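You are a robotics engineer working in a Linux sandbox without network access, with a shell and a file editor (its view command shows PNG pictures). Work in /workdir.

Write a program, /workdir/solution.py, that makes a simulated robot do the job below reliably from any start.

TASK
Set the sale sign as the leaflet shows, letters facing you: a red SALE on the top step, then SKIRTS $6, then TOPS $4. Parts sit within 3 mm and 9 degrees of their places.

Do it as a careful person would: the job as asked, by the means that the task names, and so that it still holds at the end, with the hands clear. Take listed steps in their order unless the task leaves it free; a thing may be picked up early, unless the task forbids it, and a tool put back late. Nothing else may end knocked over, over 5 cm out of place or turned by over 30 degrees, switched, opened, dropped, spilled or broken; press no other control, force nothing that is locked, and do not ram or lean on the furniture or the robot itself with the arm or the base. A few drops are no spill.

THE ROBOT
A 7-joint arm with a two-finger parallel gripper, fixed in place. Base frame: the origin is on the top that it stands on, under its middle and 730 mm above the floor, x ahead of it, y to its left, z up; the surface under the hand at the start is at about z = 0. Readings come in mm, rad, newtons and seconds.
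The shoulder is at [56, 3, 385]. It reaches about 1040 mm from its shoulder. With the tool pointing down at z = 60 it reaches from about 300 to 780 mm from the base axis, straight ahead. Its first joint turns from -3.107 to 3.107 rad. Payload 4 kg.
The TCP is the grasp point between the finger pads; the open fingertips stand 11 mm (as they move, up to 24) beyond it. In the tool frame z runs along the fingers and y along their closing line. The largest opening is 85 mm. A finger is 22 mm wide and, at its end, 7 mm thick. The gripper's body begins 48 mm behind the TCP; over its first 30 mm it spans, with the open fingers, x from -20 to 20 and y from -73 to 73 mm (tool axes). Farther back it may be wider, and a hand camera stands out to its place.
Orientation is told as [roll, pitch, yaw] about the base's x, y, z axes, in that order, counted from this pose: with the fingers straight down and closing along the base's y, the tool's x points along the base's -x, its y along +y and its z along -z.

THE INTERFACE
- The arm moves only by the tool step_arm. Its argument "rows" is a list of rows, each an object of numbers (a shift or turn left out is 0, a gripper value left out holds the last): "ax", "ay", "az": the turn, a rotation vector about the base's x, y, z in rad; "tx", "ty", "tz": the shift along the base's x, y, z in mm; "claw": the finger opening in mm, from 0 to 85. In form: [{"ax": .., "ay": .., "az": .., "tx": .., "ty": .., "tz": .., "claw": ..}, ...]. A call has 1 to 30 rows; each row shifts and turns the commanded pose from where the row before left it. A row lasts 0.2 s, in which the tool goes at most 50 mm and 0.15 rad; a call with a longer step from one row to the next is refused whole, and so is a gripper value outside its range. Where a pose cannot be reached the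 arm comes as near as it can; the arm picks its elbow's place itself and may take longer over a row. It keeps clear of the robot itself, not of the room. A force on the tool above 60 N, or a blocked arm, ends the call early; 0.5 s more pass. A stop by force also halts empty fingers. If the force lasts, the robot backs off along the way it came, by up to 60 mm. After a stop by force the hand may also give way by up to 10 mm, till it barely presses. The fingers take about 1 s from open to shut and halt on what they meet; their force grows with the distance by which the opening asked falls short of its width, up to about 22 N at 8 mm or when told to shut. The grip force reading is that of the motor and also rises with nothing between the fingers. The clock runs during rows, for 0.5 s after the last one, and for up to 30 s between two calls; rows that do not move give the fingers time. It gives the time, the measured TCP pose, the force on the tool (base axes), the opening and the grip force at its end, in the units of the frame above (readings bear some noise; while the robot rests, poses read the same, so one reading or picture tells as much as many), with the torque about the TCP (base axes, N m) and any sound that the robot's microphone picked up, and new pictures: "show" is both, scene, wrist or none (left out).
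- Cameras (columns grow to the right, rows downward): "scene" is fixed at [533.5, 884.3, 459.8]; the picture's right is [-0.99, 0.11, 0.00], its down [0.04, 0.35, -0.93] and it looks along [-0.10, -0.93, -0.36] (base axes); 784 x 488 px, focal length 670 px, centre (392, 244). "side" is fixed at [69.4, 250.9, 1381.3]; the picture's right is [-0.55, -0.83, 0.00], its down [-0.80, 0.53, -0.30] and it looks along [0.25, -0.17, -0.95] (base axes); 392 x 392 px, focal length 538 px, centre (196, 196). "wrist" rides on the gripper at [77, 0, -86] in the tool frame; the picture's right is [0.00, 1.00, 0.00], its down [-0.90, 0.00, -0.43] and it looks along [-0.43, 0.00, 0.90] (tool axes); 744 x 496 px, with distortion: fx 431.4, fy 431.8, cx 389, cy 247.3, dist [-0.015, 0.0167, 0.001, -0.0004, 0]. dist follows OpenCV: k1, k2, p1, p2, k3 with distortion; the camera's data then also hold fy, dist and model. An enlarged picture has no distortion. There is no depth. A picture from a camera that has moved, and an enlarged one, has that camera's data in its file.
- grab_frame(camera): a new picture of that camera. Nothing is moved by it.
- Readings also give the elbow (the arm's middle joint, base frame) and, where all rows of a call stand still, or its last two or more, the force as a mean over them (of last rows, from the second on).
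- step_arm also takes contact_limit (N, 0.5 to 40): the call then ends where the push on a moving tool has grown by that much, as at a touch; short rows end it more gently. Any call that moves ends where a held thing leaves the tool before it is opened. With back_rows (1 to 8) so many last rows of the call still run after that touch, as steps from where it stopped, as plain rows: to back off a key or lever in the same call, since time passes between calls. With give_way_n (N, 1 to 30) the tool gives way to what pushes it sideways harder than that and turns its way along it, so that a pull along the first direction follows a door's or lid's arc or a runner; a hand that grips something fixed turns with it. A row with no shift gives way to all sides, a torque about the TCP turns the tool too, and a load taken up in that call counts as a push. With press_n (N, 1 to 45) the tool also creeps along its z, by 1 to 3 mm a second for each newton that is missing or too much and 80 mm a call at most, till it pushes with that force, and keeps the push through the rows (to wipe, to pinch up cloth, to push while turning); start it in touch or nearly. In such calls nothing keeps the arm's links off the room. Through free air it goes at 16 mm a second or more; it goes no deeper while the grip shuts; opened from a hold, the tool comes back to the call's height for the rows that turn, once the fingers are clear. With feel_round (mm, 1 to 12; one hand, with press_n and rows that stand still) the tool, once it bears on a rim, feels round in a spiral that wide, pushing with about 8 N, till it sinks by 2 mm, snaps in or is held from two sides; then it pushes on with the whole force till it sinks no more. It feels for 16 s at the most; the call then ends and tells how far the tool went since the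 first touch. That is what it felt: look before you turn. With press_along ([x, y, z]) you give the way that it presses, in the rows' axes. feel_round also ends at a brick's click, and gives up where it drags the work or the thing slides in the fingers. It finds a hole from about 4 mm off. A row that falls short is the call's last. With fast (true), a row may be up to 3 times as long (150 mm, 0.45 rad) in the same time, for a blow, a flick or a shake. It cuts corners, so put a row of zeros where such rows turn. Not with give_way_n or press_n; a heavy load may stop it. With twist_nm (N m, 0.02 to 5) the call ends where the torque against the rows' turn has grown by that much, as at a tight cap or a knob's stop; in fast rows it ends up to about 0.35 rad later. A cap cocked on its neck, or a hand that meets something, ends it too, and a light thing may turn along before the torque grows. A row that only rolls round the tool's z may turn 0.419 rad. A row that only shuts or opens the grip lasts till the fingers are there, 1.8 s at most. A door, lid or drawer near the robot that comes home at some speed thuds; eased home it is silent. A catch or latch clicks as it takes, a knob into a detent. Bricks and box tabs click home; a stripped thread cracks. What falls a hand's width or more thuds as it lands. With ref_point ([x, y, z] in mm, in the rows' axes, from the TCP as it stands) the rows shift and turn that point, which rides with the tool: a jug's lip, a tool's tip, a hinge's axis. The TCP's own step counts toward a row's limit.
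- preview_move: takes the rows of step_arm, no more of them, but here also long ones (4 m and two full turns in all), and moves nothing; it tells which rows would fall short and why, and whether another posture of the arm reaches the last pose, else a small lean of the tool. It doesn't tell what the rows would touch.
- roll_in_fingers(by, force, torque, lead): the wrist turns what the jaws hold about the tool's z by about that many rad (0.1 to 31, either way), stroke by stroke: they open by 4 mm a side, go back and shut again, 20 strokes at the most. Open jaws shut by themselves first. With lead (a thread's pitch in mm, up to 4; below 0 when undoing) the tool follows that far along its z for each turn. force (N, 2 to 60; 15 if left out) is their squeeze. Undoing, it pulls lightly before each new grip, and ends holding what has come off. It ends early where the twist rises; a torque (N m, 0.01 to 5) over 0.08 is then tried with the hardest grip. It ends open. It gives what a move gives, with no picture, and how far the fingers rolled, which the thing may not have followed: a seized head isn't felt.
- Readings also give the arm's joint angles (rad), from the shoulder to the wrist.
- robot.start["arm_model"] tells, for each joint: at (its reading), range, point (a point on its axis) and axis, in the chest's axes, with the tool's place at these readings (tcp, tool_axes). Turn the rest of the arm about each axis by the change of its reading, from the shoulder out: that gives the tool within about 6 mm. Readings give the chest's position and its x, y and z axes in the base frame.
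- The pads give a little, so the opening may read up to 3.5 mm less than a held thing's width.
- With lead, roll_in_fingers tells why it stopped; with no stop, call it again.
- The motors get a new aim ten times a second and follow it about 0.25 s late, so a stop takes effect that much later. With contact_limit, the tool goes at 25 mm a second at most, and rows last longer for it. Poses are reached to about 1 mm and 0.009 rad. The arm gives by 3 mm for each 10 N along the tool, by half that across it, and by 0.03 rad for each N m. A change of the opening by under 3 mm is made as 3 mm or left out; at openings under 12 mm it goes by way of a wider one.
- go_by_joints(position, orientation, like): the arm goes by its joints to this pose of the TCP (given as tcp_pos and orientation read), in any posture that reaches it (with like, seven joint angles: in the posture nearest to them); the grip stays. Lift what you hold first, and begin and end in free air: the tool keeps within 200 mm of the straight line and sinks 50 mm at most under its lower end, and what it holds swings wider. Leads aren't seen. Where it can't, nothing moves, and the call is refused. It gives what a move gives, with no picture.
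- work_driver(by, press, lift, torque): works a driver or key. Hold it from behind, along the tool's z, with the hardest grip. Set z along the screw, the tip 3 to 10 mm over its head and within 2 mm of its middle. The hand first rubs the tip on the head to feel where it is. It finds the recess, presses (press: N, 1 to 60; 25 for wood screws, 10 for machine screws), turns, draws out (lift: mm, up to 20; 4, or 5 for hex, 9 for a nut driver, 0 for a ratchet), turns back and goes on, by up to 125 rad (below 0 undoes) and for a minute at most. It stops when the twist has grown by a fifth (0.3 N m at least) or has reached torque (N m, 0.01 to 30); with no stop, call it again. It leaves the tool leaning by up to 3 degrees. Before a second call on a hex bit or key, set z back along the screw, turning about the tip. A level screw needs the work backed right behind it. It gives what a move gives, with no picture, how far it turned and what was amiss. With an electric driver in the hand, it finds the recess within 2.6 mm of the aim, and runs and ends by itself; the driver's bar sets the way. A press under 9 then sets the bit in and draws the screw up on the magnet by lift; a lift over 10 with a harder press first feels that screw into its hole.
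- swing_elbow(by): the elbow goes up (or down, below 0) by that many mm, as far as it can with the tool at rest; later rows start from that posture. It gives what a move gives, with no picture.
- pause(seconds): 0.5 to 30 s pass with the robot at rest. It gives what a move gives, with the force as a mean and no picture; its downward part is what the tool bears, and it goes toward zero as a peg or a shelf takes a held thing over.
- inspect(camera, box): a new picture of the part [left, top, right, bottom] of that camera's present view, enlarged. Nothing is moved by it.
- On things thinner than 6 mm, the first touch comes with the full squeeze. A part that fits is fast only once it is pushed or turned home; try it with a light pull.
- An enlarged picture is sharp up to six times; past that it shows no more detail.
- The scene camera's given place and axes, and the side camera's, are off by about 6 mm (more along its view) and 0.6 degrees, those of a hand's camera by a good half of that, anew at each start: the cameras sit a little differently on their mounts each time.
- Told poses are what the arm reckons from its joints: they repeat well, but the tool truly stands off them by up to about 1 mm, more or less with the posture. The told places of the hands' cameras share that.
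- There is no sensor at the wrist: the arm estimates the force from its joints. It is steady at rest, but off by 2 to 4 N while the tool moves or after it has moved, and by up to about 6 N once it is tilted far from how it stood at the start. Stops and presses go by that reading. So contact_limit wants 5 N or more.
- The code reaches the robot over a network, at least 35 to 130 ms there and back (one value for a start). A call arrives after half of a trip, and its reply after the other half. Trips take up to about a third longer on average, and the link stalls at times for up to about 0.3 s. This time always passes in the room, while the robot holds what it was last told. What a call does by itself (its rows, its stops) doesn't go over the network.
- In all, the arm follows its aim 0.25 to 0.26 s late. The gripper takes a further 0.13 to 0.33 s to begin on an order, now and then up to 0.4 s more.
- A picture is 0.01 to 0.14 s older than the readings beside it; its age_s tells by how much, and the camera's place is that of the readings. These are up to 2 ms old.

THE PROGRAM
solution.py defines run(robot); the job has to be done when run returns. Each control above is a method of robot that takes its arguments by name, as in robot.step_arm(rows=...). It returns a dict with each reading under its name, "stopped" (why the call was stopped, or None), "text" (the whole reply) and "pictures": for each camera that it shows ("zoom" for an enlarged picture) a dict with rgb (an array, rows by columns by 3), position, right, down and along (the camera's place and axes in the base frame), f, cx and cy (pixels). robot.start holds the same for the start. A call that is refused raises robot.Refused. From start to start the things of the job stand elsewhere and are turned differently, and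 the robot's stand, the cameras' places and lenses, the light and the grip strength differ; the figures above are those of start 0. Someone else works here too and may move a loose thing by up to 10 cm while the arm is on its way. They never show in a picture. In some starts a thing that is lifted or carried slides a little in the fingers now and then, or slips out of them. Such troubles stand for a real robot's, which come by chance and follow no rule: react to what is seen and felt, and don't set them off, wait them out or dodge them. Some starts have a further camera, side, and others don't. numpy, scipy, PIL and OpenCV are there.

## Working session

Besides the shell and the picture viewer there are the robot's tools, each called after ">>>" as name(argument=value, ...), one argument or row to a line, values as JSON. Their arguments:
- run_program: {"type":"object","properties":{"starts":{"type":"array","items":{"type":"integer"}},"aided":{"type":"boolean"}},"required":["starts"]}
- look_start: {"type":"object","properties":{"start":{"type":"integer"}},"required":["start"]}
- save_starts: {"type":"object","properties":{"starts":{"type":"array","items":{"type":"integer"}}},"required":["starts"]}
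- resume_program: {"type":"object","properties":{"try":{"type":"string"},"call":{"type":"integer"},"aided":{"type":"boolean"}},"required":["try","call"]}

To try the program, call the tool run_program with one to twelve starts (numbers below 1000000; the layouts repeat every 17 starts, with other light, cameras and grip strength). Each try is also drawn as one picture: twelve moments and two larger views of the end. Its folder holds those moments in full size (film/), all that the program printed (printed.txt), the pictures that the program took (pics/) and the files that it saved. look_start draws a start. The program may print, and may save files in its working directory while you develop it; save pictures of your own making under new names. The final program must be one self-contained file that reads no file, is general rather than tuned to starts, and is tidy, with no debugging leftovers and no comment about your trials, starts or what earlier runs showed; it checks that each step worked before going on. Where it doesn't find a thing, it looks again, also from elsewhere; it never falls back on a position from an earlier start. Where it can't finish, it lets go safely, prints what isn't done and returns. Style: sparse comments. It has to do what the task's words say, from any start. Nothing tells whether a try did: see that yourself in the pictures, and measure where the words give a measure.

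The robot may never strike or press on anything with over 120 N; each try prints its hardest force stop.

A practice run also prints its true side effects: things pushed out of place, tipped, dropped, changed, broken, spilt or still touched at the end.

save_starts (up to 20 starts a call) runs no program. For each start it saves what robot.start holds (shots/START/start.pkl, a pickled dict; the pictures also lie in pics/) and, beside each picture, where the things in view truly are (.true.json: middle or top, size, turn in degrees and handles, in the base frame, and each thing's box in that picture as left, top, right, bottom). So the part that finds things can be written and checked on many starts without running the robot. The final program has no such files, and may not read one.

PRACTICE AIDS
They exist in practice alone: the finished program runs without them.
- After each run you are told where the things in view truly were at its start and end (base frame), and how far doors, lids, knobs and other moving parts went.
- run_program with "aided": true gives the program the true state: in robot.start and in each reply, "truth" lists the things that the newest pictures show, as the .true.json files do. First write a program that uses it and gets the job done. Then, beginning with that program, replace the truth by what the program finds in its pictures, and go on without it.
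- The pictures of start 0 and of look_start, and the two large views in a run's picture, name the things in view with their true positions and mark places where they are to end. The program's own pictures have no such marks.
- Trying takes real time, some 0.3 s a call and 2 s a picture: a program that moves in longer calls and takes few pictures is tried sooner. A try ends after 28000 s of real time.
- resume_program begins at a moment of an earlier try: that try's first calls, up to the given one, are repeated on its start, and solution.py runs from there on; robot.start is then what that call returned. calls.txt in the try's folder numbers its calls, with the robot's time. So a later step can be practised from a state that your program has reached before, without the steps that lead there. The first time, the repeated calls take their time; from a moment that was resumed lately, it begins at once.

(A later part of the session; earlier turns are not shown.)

```bash
cd /workdir && ls && wc -l src/*.py && cat src/a_head.py src/b_arm.py
```

```text
base_x.py
build.sh
dev.py
dump.py
kin.py
lib.py
pics
rp.py
runs
shots
sm.sh
solution.py
src
start0
t10.py
t11.py
t12.py
t13.py
t14.py
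t15.py
t16.py
t17.py
t18.py
t19.py
t2.py
t3.py
t4.py
t5.py
t6.py
t7.py
t8.py
t9.py
t_arm.py
v
  100 src/a_head.py
  168 src/b_arm.py
  154 src/c_view.py
   45 src/d_glyph.py
  120 src/d_holder.py
   94 src/e_hand.py
   36 src/f_grasp.py
  243 src/g_job.py
   34 src/x_motion.py
   26 src/x_run1.py
   43 src/z_debug.py
 1063 total
"""Sets the sale sign: reads the tiles in the racks and stands them in the slots of the stepped block."""
import itertools

import cv2
import numpy as np
from scipy.spatial.transform import Rotation

# The sign, top step first: (colour, glyph, step, mm to the right of the block's middle).
SIGN = ([("red", g, 0, 37 * k - 55.5) for k, g in enumerate("SALE")]
        + [("white", g, 1, 37 * k - 146) for k, g in enumerate("SKIRTS")]
        + [("yellow", "$", 1, 109), ("yellow", "6", 1, 146)]
        + [("white", g, 2, 37 * k - 146) for k, g in enumerate("TOPS")]
        + [("yellow", "$", 2, 109), ("yellow", "4", 2, 146)])

# Sizes in mm. In the frame of a tile or a holder x runs to the reader's right, y away from the reader.
TILE = np.array([32.0, 8.0, 44.0])
SLOT = np.array([33.5, 9.5, 11.0])
UP = np.array([0.0, 0.0, 1.0])
DOWNWARD = np.diag([-1.0, 1.0, -1.0])


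class Trouble(Exception):
    pass


def rot(vector):
    return Rotation.from_rotvec(np.asarray(vector, float)).as_matrix()


def rotvec(matrix):
    return Rotation.from_matrix(matrix).as_rotvec()


def spin(axis, angle):
    """Rotation about a unit axis, for one angle or an array of them."""
    x, y, z = axis
    k = np.array([[0, -z, y], [z, 0, -x], [-y, x, 0]], float)
    a = np.asarray(angle, float)[..., None, None]
    return np.eye(3) + np.sin(a) * k + (1 - np.cos(a)) * (k @ k)


def rx(angle):
    return spin((1, 0, 0), angle)


def ry(angle):
    return spin((0, 1, 0), angle)


def rz(angle):
    return spin((0, 0, 1), angle)


def unit(v):
    return v / np.maximum(np.linalg.norm(v, axis=-1, keepdims=True), 1e-9)


def wrap(angle):
    return (angle + np.pi) % (2 * np.pi) - np.pi


def pose(p=(0, 0, 0), R=None):
    p = np.asarray(p, float)
    R = np.eye(3) if R is None else R
    T = np.zeros(np.broadcast_shapes(p.shape[:-1], R.shape[:-2]) + (4, 4))
    T[..., :3, :3], T[..., :3, 3], T[..., 3, 3] = R, p, 1
    return T


def inv(T):
    return np.linalg.inv(T)


def apply(T, points):
    return np.asarray(points, float) @ np.swapaxes(T[..., :3, :3], -1, -2) + (
        T[..., None, :3, 3] if T.ndim > 2 else T[:3, 3])


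def shifted(T, shift):
    return pose(shift) @ T


def nudged(T, step):
    """T shifted by step[:3] and turned by step[3:], both in its own axes."""
    return T @ pose(step[:3], rot(step[3:]))


def heading(T):
    return np.arctan2(T[1, 0], T[0, 0])


def apart(A, B):
    return np.linalg.norm(A[:3, 3] - B[:3, 3]), np.linalg.norm(rotvec(A[:3, :3].T @ B[:3, :3]))


def box_distance(points, low, high):
    d = np.maximum(np.asarray(low, float) - points, points - np.asarray(high, float))
    return np.linalg.norm(np.maximum(d, 0), axis=-1) + np.minimum(d.max(-1), 0)


# Balls that cover the hand: x, y, z in the tool frame and radius.
HAND = np.array([[0, 0, -250, 42], [0, 0, -200, 42], [0, 0, -150, 42], [0, 0, -100, 42], [55, 25, -165, 30],
                 [55, -25, -165, 30], [82, 0, -97, 20], [-52, 0, -100, 28], [0, 48, -62, 18], [0, -48, -62, 18],
                 [0, 22, -28, 20], [0, -22, -28, 20], [0, 0, 8, 22]], float)
FAR = 5000.0


class Arm:
    """Kinematics, and postures and paths that keep clear of the shelf, the walls and the robot's stand."""

    def __init__(self, start):
        model = start["arm_model"]
        chest = pose(start["chest position"], np.array(start["chest axes"], float).T)
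        self.zero = np.array(model["at"])
        self.limits = np.array(model["range"])
        self.points = apply(chest, model["point"])
        self.axes = unit(np.array(model["axis"]) @ chest[:3, :3].T)
        self.tool = chest @ pose(model["tcp"], Rotation.from_matrix(np.array(model["tool_axes"]).T).as_matrix())
        self.shoulder = np.array([*self.points[0, :2], self.points[1, 2]])
        self.upper = np.linalg.norm(self.points[3] - self.points[1])
        self.fore = np.linalg.norm(self.points[5] - self.points[3])
        self.hand = np.linalg.norm(self.tool[:3, 3] - self.points[5])
        self.bench = None

    def forward(self, q):
        q = np.atleast_2d(q)
        T = pose(np.zeros((len(q), 3)))
        points, axes = [], []
        for k in range(7):
            points.append(T[:, :3, :3] @ self.points[k] + T[:, :3, 3])
            axes.append(T[:, :3, :3] @ self.axes[k])
            R = spin(self.axes[k], q[:, k] - self.zero[k])
            T = T @ pose(self.points[k] - R @ self.points[k], R)
        return T @ self.tool, np.stack(points, 1), np.stack(axes, 1)

    def follow(self, q, T, rounds=4):
        """The joints nearest to q that give the poses T, and whether they do."""
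        q = np.array(np.atleast_2d(q))
        for k in range(rounds + 1):
            now, points, axes = self.forward(q)
            miss = np.hstack([(T[..., :3, 3] - now[:, :3, 3]) / 300,
                              rotvec(T[..., :3, :3] @ now[:, :3, :3].transpose(0, 2, 1))])
            if k < rounds:
                J = np.concatenate([np.cross(axes, now[:, None, :3, 3] - points) / 300, axes], 2)
                step = J @ np.linalg.solve(J.transpose(0, 2, 1) @ J + 1e-5 * np.eye(6), miss[..., None])
                q += np.clip(step[..., 0], -0.3, 0.3)
        inside = np.all((q > self.limits[:, 0] + 0.02) & (q < self.limits[:, 1] - 0.02), 1)
        return q, inside & (q[:, 3] > 0.25) & (np.abs(miss).max(1) < 2e-3)

    def inverse(self, T, elbow_height):
        """Joints with the elbow swung to the left, down to the given height."""
        wrist = T[:, :3, 3] - self.hand * T[:, :3, 2] - self.shoulder
        d = np.linalg.norm(wrist, axis=1, keepdims=True)
        n = wrist / d
        a = np.clip((self.upper ** 2 - self.fore ** 2 + d * d) / (2 * d), 0, self.upper - 1)
        radius = np.sqrt(self.upper ** 2 - a * a)
        left = unit(np.cross(UP, n))
        up = np.cross(n, left)
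        c = np.clip((elbow_height[:, None] - self.shoulder[2] - a * n[:, 2:]) / (radius * up[:, 2:] + 1e-9), -1, 1)
        elbow = a * n + radius * (c * up + np.sqrt(1 - c * c) * left)

        def polar(v):
            return np.arctan2(v[:, 1], v[:, 0]), np.arctan2(np.hypot(v[:, 0], v[:, 1]), v[:, 2])

        q1, q2 = polar(elbow)
        R = rz(q1) @ ry(q2)
        q3, q4 = polar(np.einsum("nji,nj->ni", R, wrist - elbow))
        R = R @ rz(q3) @ ry(q4)
        q5, q6 = polar(np.einsum("nji,nj->ni", R, T[:, :3, 2]))
        R = R @ rz(q5) @ ry(q6)
        q7, _ = polar(np.einsum("nji,nj->ni", R, -T[:, :3, 0]))
        return self.follow(np.stack([q1, q2, -q3, q4, -q5, q6, -q7], 1), T)

    def room(self, q, floor=None):
        """Least gap between the arm and what is around it; below floor the bench counts as filled."""
        T, points, axes = self.forward(q)
        t = np.linspace(0, 1, 7)[None, 1:, None]
        upper = points[:, 1:2] + t * (points[:, 3:4] - points[:, 1:2])
        fore = points[:, 3:4] + t * (points[:, 5:6] - points[:, 3:4])
        elbow = points[:, 3:4] + np.array([[-20], [20]]) * axes[:, 3:4]
        balls = np.concatenate([upper, elbow, fore, apply(T, HAND[:, :3])], 1)
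        radii = np.r_[50, 50, 50, 50, 52, 52, 52, 52, 52, 46, 46, 44, 44, 52, HAND[:, 3]]
        mast = np.hypot(balls[..., 0] + 59, balls[..., 1] - 160) - 35
        column = np.hypot(np.linalg.norm(balls[..., :2] - self.shoulder[:2], axis=-1),
                          np.maximum(balls[..., 2] - self.shoulder[2], 0)) - 55
        column[:, :6] = FAR
        gaps = [mast, column, box_distance(balls, (-90, -115, 0), (120, 215, 106)) + 12, balls[..., 2] + 25,
                box_distance(balls, (-90, 110, 760), (15, 210, 860))]
        if floor is not None:
            gaps.append(balls[..., 2] - floor + 15)
        if self.bench is not None:
            b = apply(inv(self.bench), balls)
            leaflet = np.maximum((135 + 0.6 * b[..., 2] - b[..., 1]) / 1.17,
                                 box_distance(b, (-230, 0, 0), (260, FAR, 265)))
            gaps += [box_distance(b, (-FAR, -65, 635), (FAR, FAR, FAR)), 360 - b[..., 1], 690 - b[..., 0], leaflet + 10]
        return (np.min(gaps, 0) - radii).min(1)

    def postures(self, routes):
        """For each route, a row of poses, the roomiest joints to begin it with and the least room along it."""
        extra = np.array([0, -45, 45, 100, 180])
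        many = np.repeat(routes, len(extra), 0)
        first, ok = self.inverse(many[:, 0], np.minimum(430 + 0.55 * many[:, 0, 2, 3], 525) + np.tile(extra, len(routes)))
        q, room = first.copy(), np.where(ok, self.room(first), -FAR)
        for k in range(1, many.shape[1]):
            live = room > -20
            if live.any():
                q[live], ok = self.follow(q[live], many[live, k])
                room[live] = np.minimum(room[live], np.where(ok, self.room(q[live]), -FAR))
        room = room.reshape(len(routes), -1)
        best = np.argmax(np.minimum(room, 25) - np.abs(extra) / 50, 1)
        rows = np.arange(len(routes))
        return first.reshape(len(routes), -1, 7)[rows, best], room[rows, best]

    def path(self, a, b, floor, seed=0):
        """Joint waypoints from a to b. The shoulder changes sides with the upper arm upright, clear of the shelf."""
        if a[1] * b[1] > 0:
            return self.leg(a, b, floor, seed)

        def hubs(way):
            sides = [way if q[1] > 0 else np.clip(way + 2.9 * np.sign(q[0]), -2.9, 2.9) for q in (a, b)]
            return np.array([[q1, 0, q1 - way, 2.35, 0, np.pi - 2.35, b[6]] for q1 in sides])

        ways = wrap(heading(self.bench) + np.pi - np.radians(np.arange(0, 45, 3)))
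        first, second = max(map(hubs, ways), key=lambda h: min(self.room(h).min(), 25) - abs(h[0, 0] - h[0, 2] - ways[4]))
        return self.leg(a, first, floor, seed) + [second] + self.leg(second, b, floor, seed)

    def leg(self, a, b, floor, seed):
        """Bends the straight way through a few waypoints until it has room, by the cross-entropy method."""
        ends = np.array([a, b])
        at_ends = self.room(ends, floor)
        rng = np.random.default_rng(seed)

        def lack(ways, count):
            t = np.linspace(0, 1, count)[:, None]
            line = (ways[:, :-1, None] * (1 - t) + ways[:, 1:, None] * t).reshape(-1, 7)
            need = np.minimum(22, (at_ends - 2 + 25 * np.abs(line[:, None] - ends).max(2)).min(1))
            return np.maximum(need - self.room(line, floor), 0).reshape(len(ways), -1)

        def complete(vias):
            q = vias.reshape(-1, 7).copy()
            down = -(rz(q[:, 0]) @ ry(q[:, 1]) @ rz(-q[:, 2]) @ ry(q[:, 3]))[:, 2]
            q[:, 4], q[:, 5] = -np.arctan2(down[:, 1], down[:, 0]), np.arccos(down[:, 2])
            q = np.clip(q, self.limits[:, 0] + 0.08, self.limits[:, 1] - 0.08).reshape(vias.shape)
            return np.concatenate([np.tile(a, (len(q), 1, 1)), q, np.tile(b, (len(q), 1, 1))], 1)

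        best = ends, lack(ends[None], 60).max() + (100 if seed else 0)
        for count, spread in ((1, 0.15), (2, 0.4), (2, 0.9), (3, 0.6), (3, 1.0), (3, 1.0)):
            if best[1] < 3:
                break
            mean = np.linspace(a, b, count + 2)[1:-1]
            width = spread * np.tile([1, 0.6, 1, 0.6, 0, 0, 0], (count, 1))
            for _ in range(6 * count + 2):
                vias = rng.normal(mean, width, (60 * count, count, 7))
                ways = complete(vias)
                short = lack(ways, 12)
                length = np.linalg.norm(np.diff(ways, axis=1)[..., :6], axis=2).sum(1)
                order = np.argsort(short.max(1) + 2 * short.mean(1) + 3 * length)[:8 * count]
                mean, width = vias[order].mean(0), 0.4 * width + 0.7 * vias[order].std(0)
                worst = lack(ways[order[:1]], 40).max()
                if worst < best[1]:
                    best = ways[order[0]], worst
                if best[1] < 1:
                    break
        if best[1] > 10:
            raise Trouble("no clear way for the arm")
        return list(best[0][1:])
```

```bash
cd /workdir && cat src/c_view.py && cut -c1-200 src/d_glyph.py
```

```text
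def camera_pose(picture):
    axes = np.array([picture[k] for k in ("right", "down", "along")], float).T
    return pose(picture["position"], Rotation.from_matrix(axes).as_matrix())


class View:
    """A picture with its camera; hand holds the boxes of the gripper that hide a part of it."""

    def __init__(self, picture, offset=(0, 0, 0), hand=()):
        self.pose = shifted(camera_pose(picture), offset)
        self.eye = self.pose[:3, 3]
        self.focal = np.array([picture["f"], picture.get("fy") or picture["f"]])
        self.centre = np.array([picture["cx"], picture["cy"]])
        self.rgb = np.asarray(picture["rgb"], np.float32)
        if picture.get("dist") is not None:
            lens = np.vstack([np.c_[np.diag(self.focal), self.centre], UP])
            self.rgb = cv2.undistort(self.rgb, lens, np.array(picture["dist"], float))
        self.size = np.array(self.rgb.shape[1::-1])
        self.hand = list(hand)
        log = np.log(cv2.GaussianBlur(self.rgb, (0, 0), 0.8) + 4)
        self.tone = np.dstack([log[..., 1], log[..., 0] - log[..., 1], log[..., 1] - log[..., 2]])
        some = self.tone[::4, ::4].reshape(-1, 3)
        some = some[(some[:, 0] > np.median(some[:, 0])) & (some[:, 0] < np.log(250))]
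        self.tone -= np.median(some[np.argsort(np.abs(some[:, 1:] - 0.05).sum(1))[:len(some) // 3 + 1]], 0)

    def pixels(self, points):
        p = (points - self.eye) @ self.pose[:3, :3]
        return p[..., :2] / np.maximum(p[..., 2:], 1) * self.focal + self.centre

    def frames(self, uv, margin=4):
        return np.all((uv > margin) & (uv < self.size - 1 - margin), -1)

    def sees(self, points, boxes=()):
        """Whether points are in the picture and behind none of the boxes, each given as (pose, low, high)."""
        clear = self.frames(self.pixels(points))
        for T, low, high in self.hand + list(boxes):
            start, end = apply(inv(T), self.eye), apply(inv(T), points + 0.6 * unit(self.eye - points))
            t = (np.array([low, high]) - start) / (end - start + 1e-9)[..., None, :]
            clear &= t.min(-2).max(-1) > np.minimum(t.max(-2).min(-1), 1)
        return clear

    def sample(self, image, uv):
        flat = np.clip(uv, -9, 9999).reshape(len(uv), -1, 2).astype(np.float32)
        return cv2.remap(image, flat, None, cv2.INTER_LINEAR, borderMode=cv2.BORDER_REPLICATE).reshape(
            uv.shape[:-1] + image.shape[2:])


def line(a, b, piece, signed=False):
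    """Pieces of an edge as rows of (middle, half length, signed). A signed edge is brighter on its left."""
    a, b = np.array(a, float), np.array(b, float)
    n = max(1, int(round(np.linalg.norm(b - a) / piece)))
    return np.c_[a + (np.arange(n)[:, None] + 0.5) / n * (b - a), np.tile([*(b - a) * 0.3 / n, signed], (n, 1))]


def rim(low, high, z, pieces, signed=False):
    corners = [(low[0], low[1], z), (low[0], high[1], z), (high[0], high[1], z), (high[0], low[1], z)]
    return np.vstack([line(corners[k - 1], corners[k], pieces[k % 2], signed) for k in range(4)])


def carried(T, edges):
    return np.c_[apply(T, edges[:, :3]), edges[:, 3:6] @ T[:3, :3].T, edges[:, 6]]


def across(view, edges):
    """The ends of edge pieces in the picture, and their normals there."""
    a, b = view.pixels(edges[:, :3] - edges[:, 3:6]), view.pixels(edges[:, :3] + edges[:, 3:6])
    return a, b, unit((b - a)[:, ::-1] * (1, -1))


def contrast(slope, signed):
    return np.where(signed > 0, slope.mean(-1), np.linalg.norm(slope, axis=-1) / 1.5)


def trace(view, edges, reach):
    """The best step in the picture within reach px of each edge piece: place, normal and strength."""
    a, b, normal = across(view, edges)
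    offsets = np.arange(-reach - 1, reach + 1.1, 0.5)
    along = a[:, None] + np.linspace(0, 1, 5)[:, None] * (b - a)[:, None]
    profile = view.sample(view.rgb, along[:, :, None] + offsets[:, None] * normal[:, None, None]).mean(1)
    slope = contrast(profile[:, 2:] - profile[:, :-2], edges[:, 6:]) / (profile.mean((1, 2))[:, None] + 15)
    peak = (slope[:, 1:-1] >= slope[:, :-2]) & (slope[:, 1:-1] >= slope[:, 2:])
    worth = peak * slope[:, 1:-1] * (1 - 0.6 * (offsets[2:-2] / reach) ** 2)
    rows, k = np.arange(len(edges)), worth.argmax(1)
    left, top, right = (slope[rows, k + j] for j in range(3))
    shift = offsets[k + 2] + np.clip(0.25 * (right - left) / np.maximum(2 * top - left - right, 1e-6), -0.25, 0.25)
    return (a + b) / 2 + shift[:, None] * normal, normal, peak[rows, k] * top


def fit(view, edges, T, spread, reaches=(6, 3, 2)):
    """Moves T, by about spread at most, till the edges lie on the picture's; tells which of them do."""
    if len(edges) < 3:
        return T, np.zeros(len(edges), bool)
    step, prior = np.zeros(6), np.diag(np.asarray(spread, float) ** -2)
    probes = np.diag([0.1] * 3 + [0.001] * 3)
    for reach in reaches:
        found, normal, strength = trace(view, carried(nudged(T, step), edges), reach)

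        def miss(x):
            return ((view.pixels(apply(nudged(T, x), edges[:, :3])) - found) * normal).sum(1)

        for scale in (0.8, 0.4, 0.25):
            r = miss(step)
            J = np.array([(miss(step + d) - r) / d.sum() for d in probes])
            weight = np.clip(strength / 0.05, 0, 1) ** 2 / (1 + (r / (scale * reach)) ** 2) ** 2
            step = step - np.linalg.solve(J * weight @ J.T + prior, J * weight @ r + prior @ step)
    return nudged(T, step), (np.abs(miss(step)) < 1) & (strength > 0.02)


def comb(view, edges, poses, blur):
    """For each of many like poses, how well the edges meet steps in the blurred picture."""
    image = cv2.GaussianBlur(np.log(view.rgb + 15), (0, 0), blur)
    slopes = np.dstack(np.gradient(image, axis=(1, 0))) * blur
    normal = across(view, carried(poses[len(poses) // 2], edges))[2].astype(np.float32)
    uv = view.pixels(apply(poses, edges[:, :3]))
    u, v = np.moveaxis(np.clip(uv + 0.5, 0, view.size - 1).astype(int), -1, 0)
    slope = slopes[v, u]
    slope = slope[..., :3] * normal[:, :1] + slope[..., 3:] * normal[:, 1:]
    return (np.tanh(contrast(slope, edges[:, 6]) / 0.06) * view.frames(uv)).mean(1)


def grid(*axes):
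    return np.stack(np.meshgrid(*axes, indexing="ij"), -1).reshape(-1, len(axes))


def span(reach, step):
    return np.arange(-(reach // step), reach // step + 1) * step


def finger_tip(opening):
    return np.sqrt(57 ** 2 - (opening / 2 - 6) ** 2) - 33


def hand_boxes(tool, opening):
    y, z = opening / 2, finger_tip(opening)
    return [(tool, (-13, y - 1, z - 42), (13, y + 20, z + 2)), (tool, (-13, -y - 20, z - 42), (13, 1 - y, z + 2)),
            (tool, (-20, -80, -70), (20, 80, z - 37))]


def camera_offset(view, tool, opening):
    """How far the hand camera truly is from its told place, in tool axes, found from the finger pads."""
    edges, tip = [], finger_tip(opening) - 2.9
    for side in (-1, 1):
        face, inner, outer = side * (opening / 2 + np.array([0, 1.3, 6.35]))
        edges += [line(*[(11, inner, tip), (11, inner, tip - 35)][::side], 5, True),
                  line(*[(11, outer, tip - 35), (11, outer, tip - 12)][::side], 5, True),
                  line((11, inner, tip), (11, outer, tip), 1.7), line((11, inner, tip - 35), (11, outer, tip - 35), 1.7),
                  line((-11, face, tip - 4), (-11, face, tip - 28), 6)]
    edges = np.vstack(edges)
    poses = tool @ pose(grid(*[span(7, 0.5)] * 3))
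    marks = comb(view, edges, poses, 1.5)
    T, good = fit(view, edges, poses[marks.argmax()], [2] * 3 + [0.003] * 3, (3, 2, 2))
    return -apply(inv(tool), apply(T, (0, 0, 10))) + (0, 0, 10), good.mean()


# The tiles' typeface: 18 rows of 16 cells, each 1.4 mm square, centred 29.3 mm above the foot.
GLYPHS = {
    "$": "0000018007e01ff01d301d001d000f8007f001f801b819381db81ff80ff0018001000000",
    "3": "000007e00ff01e781c380038003800f003e001f000780038003c3c3c1e781ff807e00000",
    "4": "000000f001f001f003f0077006700e700c70187038703dfc3ffc3ffc0070007000700000",
    "5": "00001ff81ff01c001c001c001dc01ff01ff80838003c003c003c3c381ff81ff007e00000",
    "6": "000003e00ff00c301c00180018003ff03ff83c383c381c3c1c381c381f780ff007e00000",
    "A": "000003c007e007e007e00ff00e700e701e781c381ffc3ffc3ffc381e781e700e700e0000",
    "C": "000003f00ff81e3c380e7800700070007000700070007000780e3c0e1f3c0ff807e00000",
    "E": "00007ffc7ffe7ffc7800780078007c007ffc7ffc7fe878007800780078007ffe7ffe0000",
    "I": "0000038003800380038003c003c003c003c003c003c003c003c003c003c003c003c00000",
    "K": "000060187038707070e071c073807f807f807bc071e070e070f07078703c701e000e0000",
    "L": "180038003c003c003c003c003c003c003c003c003c00380038003c003e003ffc3ffc0060",
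    "N": "0000380c780c7c0c7e0c7e0c770c730c738c71cc71cc70ec70fe707e707e703e201c0000",
    "O": "000000000ff01ff8381c780e700e700e700e700e700e700e381e3c3c1ff80ff000000000",
    "P": "00003ff03ff8783c781e780e781e781e783c7ff87ff07800780078007800780078000000",
    "R": "00003fc07ff8783c701c700e700e701c7e387ff07bf0707070787038701c701e300c0000",
    "S": "00000ff01ff8383c381c38003c003f801ff003fc003c001e101e781e3c3c3ffc0ff00000",
    "T": "00007ffe7ffe03c003c003c003c003c003c003c003c003c003c003c003c003c003c00000",
}


def stencil(code):
    cells = np.unpackbits(np.frombuffer(bytes.fromhex(code), np.uint8)).reshape(18, 16).astype(np.float32)
    return cv2.GaussianBlur(np.pad(np.kron(cells, np.ones((2, 2), np.float32)), ((0, 0), (2, 2))), (0, 0), 1.1)


STENCILS = {glyph: stencil(code) for glyph, code in GLYPHS.items()}


def colour_of(view, points):
    _, red, yellow = np.median(view.sample(view.tone, view.pixels(points)[None])[0], 0)
    return "red" if red > 0.55 else "yellow" if yellow > 0.42 else "white"


def read_face(view, T):
    """The tile whose foot is at T as (colour, glyph), and how well its face matches that glyph."""
    colour = colour_of(view, apply(T, grid(span(10, 2), span(2, 1), [TILE[2]])))
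    face = grid(29.3 - span(14.7, 0.7), span(14.7, 0.7), [-TILE[1] / 2])[:, [1, 2, 0]]
    side = int(len(face) ** 0.5)
    ink = view.sample(view.rgb, view.pixels(apply(T, face)).reshape(side, side, 2))[..., 1] * (1 if colour == "red" else -1)
    mark, glyph = max((cv2.matchTemplate(ink, shape, cv2.TM_CCOEFF_NORMED).max(), g) for g, shape in STENCILS.items())
    return (colour, glyph), mark
```

```bash
cd /workdir && cat src/d_holder.py src/e_hand.py src/f_grasp.py
```

```text
TILE_BOX = (-TILE[0] / 2, -TILE[1] / 2, 0), (TILE[0] / 2, TILE[1] / 2, TILE[2])
UNREAD = ("unread", "tile")


def ramp(x, low, high):
    return np.clip((x - low) / (high - low), 0, 1)


def level(T):
    return pose((*T[:2, 3], 0), rz(heading(T)))


class Holder:
    """The block or a rack: decks as (low corner, high corner), slots by the middle of their mouth."""

    def __init__(self, name, decks, slots, tile=None):
        self.name, self.decks, self.slots = name, np.array(decks, float), np.array(slots, float)
        self.tiles = [tile] * len(slots)
        self.low, self.high = self.decks[:, 0].min(0), self.decks[:, 1].max(0)
        self.pose = None

    def seat(self, k):
        """The pose of a tile's foot in slot k, in the holder's frame."""
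        return pose(self.slots[k] - UP * SLOT[2])

    def corners(self):
        return apply(self.pose, grid(*zip(self.low, self.high)))

    def boxes(self, T):
        filled = [(T @ self.seat(k), *TILE_BOX) for k, tile in enumerate(self.tiles) if tile]
        return [(T, low, high) for low, high in self.decks] + filled

    def slot_edges(self, k, filled):
        mouth = self.slots[k]
        size, z = (TILE, mouth[2] + TILE[2] - SLOT[2]) if filled else (SLOT, mouth[2])
        return rim(mouth - size / 2, mouth + size / 2, z, (8, 4), not filled)

    def edges(self, view, T):
        """The edges that show with the holder at T."""
        edges = np.vstack([rim(low, high, high[2], (16, 10)) for low, high in self.decks]
                          + [self.slot_edges(k, tile) for k, tile in enumerate(self.tiles)])
        return edges[view.sees(apply(T, edges[:, :3]), self.boxes(T))]

    def shows(self, view, T, k, filled):
        """The share of the edges of a tile's top, or of an empty slot, that the picture has at slot k."""
        edges = carried(T, self.slot_edges(k, filled))
        edges = edges[view.frames(view.pixels(edges[:, :3])) & view.sees(edges[:, :3] + 2 * unit(view.eye - edges[:, :3]))]
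        if len(edges) < 4:
            return 0.0
        play = 1 + 1.2 * view.focal[0] / np.linalg.norm(edges[0, :3] - view.eye)
        return np.mean(trace(view, edges, play)[2] > 0.035)

    def wood(self, view):
        light, red, yellow = np.moveaxis(view.tone, -1, 0)
        pale = ramp((yellow - red) / 0.09 + (light + 0.7) / 0.4, -0.8, 0.8)
        wood = ramp(red, 0.06, 0.15) * ramp(2 * red - yellow, -0.1, 0.05)
        return wood * np.where(red > 0.55, self.name != "block", 1 - pale if self.name == "block" else pale)

    def patches(self, view, centre, reach, count):
        """Places and turns at which the holder's outline best covers wood of its colour."""
        wood, xs = self.wood(view).astype(np.float32), span(reach + 200, 5)
        maps = []
        for z in (0, 0.7 * self.high[2], self.high[2]):
            points = (grid(xs, xs, [z]) + (*centre[:2], 0)).reshape(len(xs), len(xs), 3)
            maps.append(view.sample(wood, view.pixels(points)) * view.sees(points))
        cell, yaws = grid(span(215, 5), span(215, 5), [1]), np.radians(np.arange(0, 180, 4))
        marks = []
        for yaw in yaws:
            gap = box_distance(cell @ rz(yaw), (*self.low[:2], -FAR), (*self.high[:2], FAR)).reshape(87, 87)
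            inner, ring = (gap < 0) * np.where(gap > -25, 1, 0.4), (gap > 4) & (gap < 24)
            marks.append(cv2.filter2D(maps[1], -1, inner / inner.sum())
                         - cv2.filter2D(np.minimum(maps[0], maps[2]), -1, 0.5 * ring / ring.sum()))
        turn, mark, found = np.argmax(marks, 0), np.max(marks, 0), []
        x, y = np.meshgrid(xs, xs, indexing="ij")
        mark[np.hypot(x, y) > reach] = -1
        for _ in range(count):
            at = np.unravel_index(mark.argmax(), mark.shape)
            found.append((mark[at], pose((centre[0] + x[at], centre[1] + y[at], 0), rz(yaws[turn[at]]))))
            mark[np.hypot(x - x[at], y - y[at]) < 150] = -1
        return found

    def settle(self, view, T, reach, turn):
        """Fits the holder's edges near T; gives the pose and the share of them met, along or across it."""
        edges = self.edges(view, T)
        if len(edges) < 12:
            return T, 0.0
        if reach:
            step = max(1.0, reach / 8)
            x, y, yaw = grid(span(reach, step), span(reach, step), span(turn, step / self.high[0])).T
            poses = T @ pose(np.c_[x, y, 0 * x], rz(yaw))
            blur = max(1.0, 0.5 * step * view.focal[0] / np.linalg.norm(T[:3, 3] - view.eye))
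            T = poses[comb(view, edges[::1 + len(edges) // 250], poses, blur).argmax()]
        spread = (20, 20, 1.5 if view.hand else 12, 0.006, 0.006, 0.1) if reach else (1.5, 1.5, 1, 0.003, 0.003, 0.005)
        for reaches in ((6, 4), (3, 2)):
            edges = self.edges(view, T)
            T, good = fit(view, edges, T, spread, reaches)
        lengthwise = edges[:, 3] != 0
        return T, min((good[part].sum() + 1) / (part.sum() + 2) for part in (lengthwise, ~lengthwise))

    def search(self, view, centre, reach, known):
        """The best fit within reach of a place; turned much as before if the turn is known, else any way."""
        fits = [(self.pose, 0.0)]
        turns = np.arange(0, 2 * np.pi, np.pi if self.name == "block" else np.pi / 2)
        for mark, T in self.patches(view, centre, reach, 2):
            off = np.abs(wrap(heading(T) + turns - heading(self.pose)))
            if mark > 0.15:
                fits += [self.settle(view, T @ pose(R=rz(turn)), 16, 0.1) for turn in turns[np.argsort(off)[:2 - known]]]
        return max(fits, key=lambda f: f[1])


def sign_block():
    decks = [((-175, 25 - 50 * k, 0), (175, 75 - 50 * k, 56 - 20 * k)) for k in range(3)]
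    return Holder("block", decks, [(x, 50 - 50 * k, 56 - 20 * k) for _, _, k, x in SIGN])


def tile_rack(name):
    slots = [(43 * (column - 1.5), 58 * row, 16) for row in (-1, 0, 1) for column in range(4)]
    return Holder(name, [((-90, -87, 0), (90, 87, 16))], slots, UNREAD)


MOUNT = pose((77, 0, -86.3), np.array([(0, 1, 0), (-0.90283, 0, -0.43), (-0.43, 0, 0.90283)]).T)
CARRY = 165.0
FLOOR = 115.0


class Hand:
    """Moves the tool and takes its pictures. aim is the commanded pose, tool the measured one."""

    def __init__(self, robot):
        self.robot, self.arm = robot, Arm(robot.start)
        self.offset = np.zeros(3)
        self.note(robot.start)
        self.aim = self.tool

    def note(self, reply):
        self.reply, self.q, self.opening = reply, np.array(reply["joint angles"]), reply["grip_width"]
        self.tool = pose(reply["tcp_pos"], Rotation.from_euler("xyz", reply["orientation"]).as_matrix() @ DOWNWARD)
        self.picture = (reply.get("pictures") or {}).get("wrist")
        if reply["stopped"]:
            self.aim = self.tool
        return not reply["stopped"]

    def look(self):
        if self.picture is None:
            self.picture = self.robot.grab_frame(camera="wrist")["pictures"]["wrist"]
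        self.tool = camera_pose(self.picture) @ inv(MOUNT)
        return View(self.picture, self.tool[:3, :3] @ self.offset, hand_boxes(self.tool, self.opening))

    def rows(self, route, step=40.0):
        rows = []
        for A, B in zip([self.aim, *route], route):
            move = np.r_[B[:3, 3] - A[:3, 3], rotvec(B[:3, :3] @ A[:3, :3].T)]
            n = int(max(np.linalg.norm(move[:3]) / step, np.linalg.norm(move[3:]) / 0.12)) + 1
            rows += [dict(zip(("tx", "ty", "tz", "ax", "ay", "az"), (move / n).tolist())) for _ in range(n)]
        return rows

    def glide(self, *route, step=40.0, claw=None, **options):
        """Straight through the poses; false if stopped."""
        rows = self.rows(route, step)
        if claw is not None:
            rows[0]["claw"] = claw
        self.aim = route[-1]
        return all(self.note(self.robot.step_arm(rows=rows[k:k + 30], **options)) for k in range(0, len(rows), 30))

    def grip(self, claw):
        self.note(self.robot.step_arm(rows=[{"claw": claw}]))

    def reaches(self, route):
        return "every row is in reach" in self.robot.preview_move(rows=self.rows(route, 20))["text"].lower()

    def travel(self, goal):
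        """Goes to the given joint angles along a planned path."""
        for seed in range(4):
            try:
                if all(self.swing(q) for q in self.arm.path(self.q, goal, FLOOR, seed)):
                    return
            except self.robot.Refused:
                pass
        raise Trouble("no clear way for the arm")

    def swing(self, goal):
        for q in np.linspace(self.q, goal, int(np.abs(goal - self.q).max() / 1.6) + 2)[1:]:
            T = self.arm.forward(q)[0][0]
            turn = Rotation.from_matrix(T[:3, :3] @ DOWNWARD).as_euler("xyz")
            reply = self.robot.go_by_joints(position=T[:3, 3].tolist(), orientation=turn.tolist(), like=q.tolist())
            self.aim = T
            if not self.note(reply):
                return False
        return True

    def vantage(self, points, seed, front=None):
        """Goes where the camera has all the points in view and, with front, looks at upright faces turned that way."""
        rng, n = np.random.default_rng(seed), 20000
        R = rot(rng.normal(0, 0.25, (n, 3)) * (1, 1, 0)) @ rz(rng.uniform(-np.pi, np.pi, n)) @ DOWNWARD
        ray = np.c_[rng.uniform(-0.5, 0.5, n), rng.uniform(-0.35, -0.1, n), np.ones(n)] * rng.uniform(180, 420, (n, 1))
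        T = pose(points.mean(0) - (R @ apply(MOUNT, ray)[..., None])[..., 0], R)
        eye = T @ MOUNT
        seen = apply(inv(eye), points)
        x, y = seen[..., 0] / seen[..., 2], seen[..., 1] / seen[..., 2]
        cost = ray[:, 2] / 100 + 3 * (1 + R[:, 2, 2]) + 30 * np.maximum.reduce([np.abs(x) - 0.78, -0.53 - y, y - 0.08, 0 * x]).max(1)
        if front is not None:
            back = unit(eye[:, None, :3, 3] - points)
            slant = np.arctan2(back @ front, back[..., 2])
            cost += 20 * np.maximum.reduce([0.4 - back @ front, slant - 0.85, 0 * slant]).max(1)
        cost += FAR * (T[:, 2, 3] < CARRY) + rng.uniform(0, min(seed, 2), n)
        some = np.argsort(cost)[:400]
        q, room = self.arm.postures(T[some, None])
        cost = cost[some] + 0.3 * np.abs(q - self.q).max(1) + FAR * (room < 25)
        if cost.min() > FAR:
            raise Trouble("no place to look from")
        self.travel(q[cost.argmin()])
        return self.look()


def grasp(lean, side):
    """The tool in the frame of a tile's foot: leaning in the tile's plane, the camera on its right (side 1) or left."""
    R = ry(np.radians(lean)) @ rz(np.pi * (side > 0)) @ DOWNWARD
    return pose(UP * (TILE[2] - 11) - 12 * R[:, 2], R)


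GRASPS = [(lean, side) for side in (1, -1) for lean in range(-44, 45, 4) if lean * side < 33]
LIFT = 55.0
AJAR = 24.0


def approaches(arm, tools):
    """For each tool pose at a slot: the gate above it, the joints there and the room on the way down."""
    outward = tools[:, :3, 3] - arm.hand * tools[:, :3, 2] - arm.shoulder
    outward = unit(outward * (1, 1, 0))
    routes = []
    for k in (0, 35, 70):
        gate = shifted(tools, k * outward + UP * np.maximum(CARRY - tools[:, 2:3, 3], LIFT + 20))
        lift = shifted(tools, UP * LIFT)
        routes.append(np.stack([gate, (gate + lift) / 2, lift, (lift + tools) / 2, tools], 1))
    routes = np.stack(routes, 1)
    q, room = arm.postures(routes.reshape(-1, 5, 4, 4))
    room = room.reshape(-1, 3)
    rows, best = np.arange(len(tools)), np.argmax(np.minimum(room, 20) - [0, 2, 4], 1)
    return routes[rows, best, 0], q.reshape(-1, 3, 7)[rows, best], room[rows, best]


def held_edges(view, T):
    """The edges of a tile at T that show when it is seen edge on."""
    x, y, z = TILE / (2, 2, 1) * (np.sign(apply(inv(T), view.eye)[0]), 1, 1)
    edges = [line((u, -y, w), (u, y, w), 1.6)[1:-1] for u, w in ((x, 0), (x, z), (-x, z))]
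    for v in (-y, y):
        edges += [line((x, v, 0), (x, v, z), 5), line((x, v, z), (-x, v, z), 5)]
    return np.vstack(edges)
```

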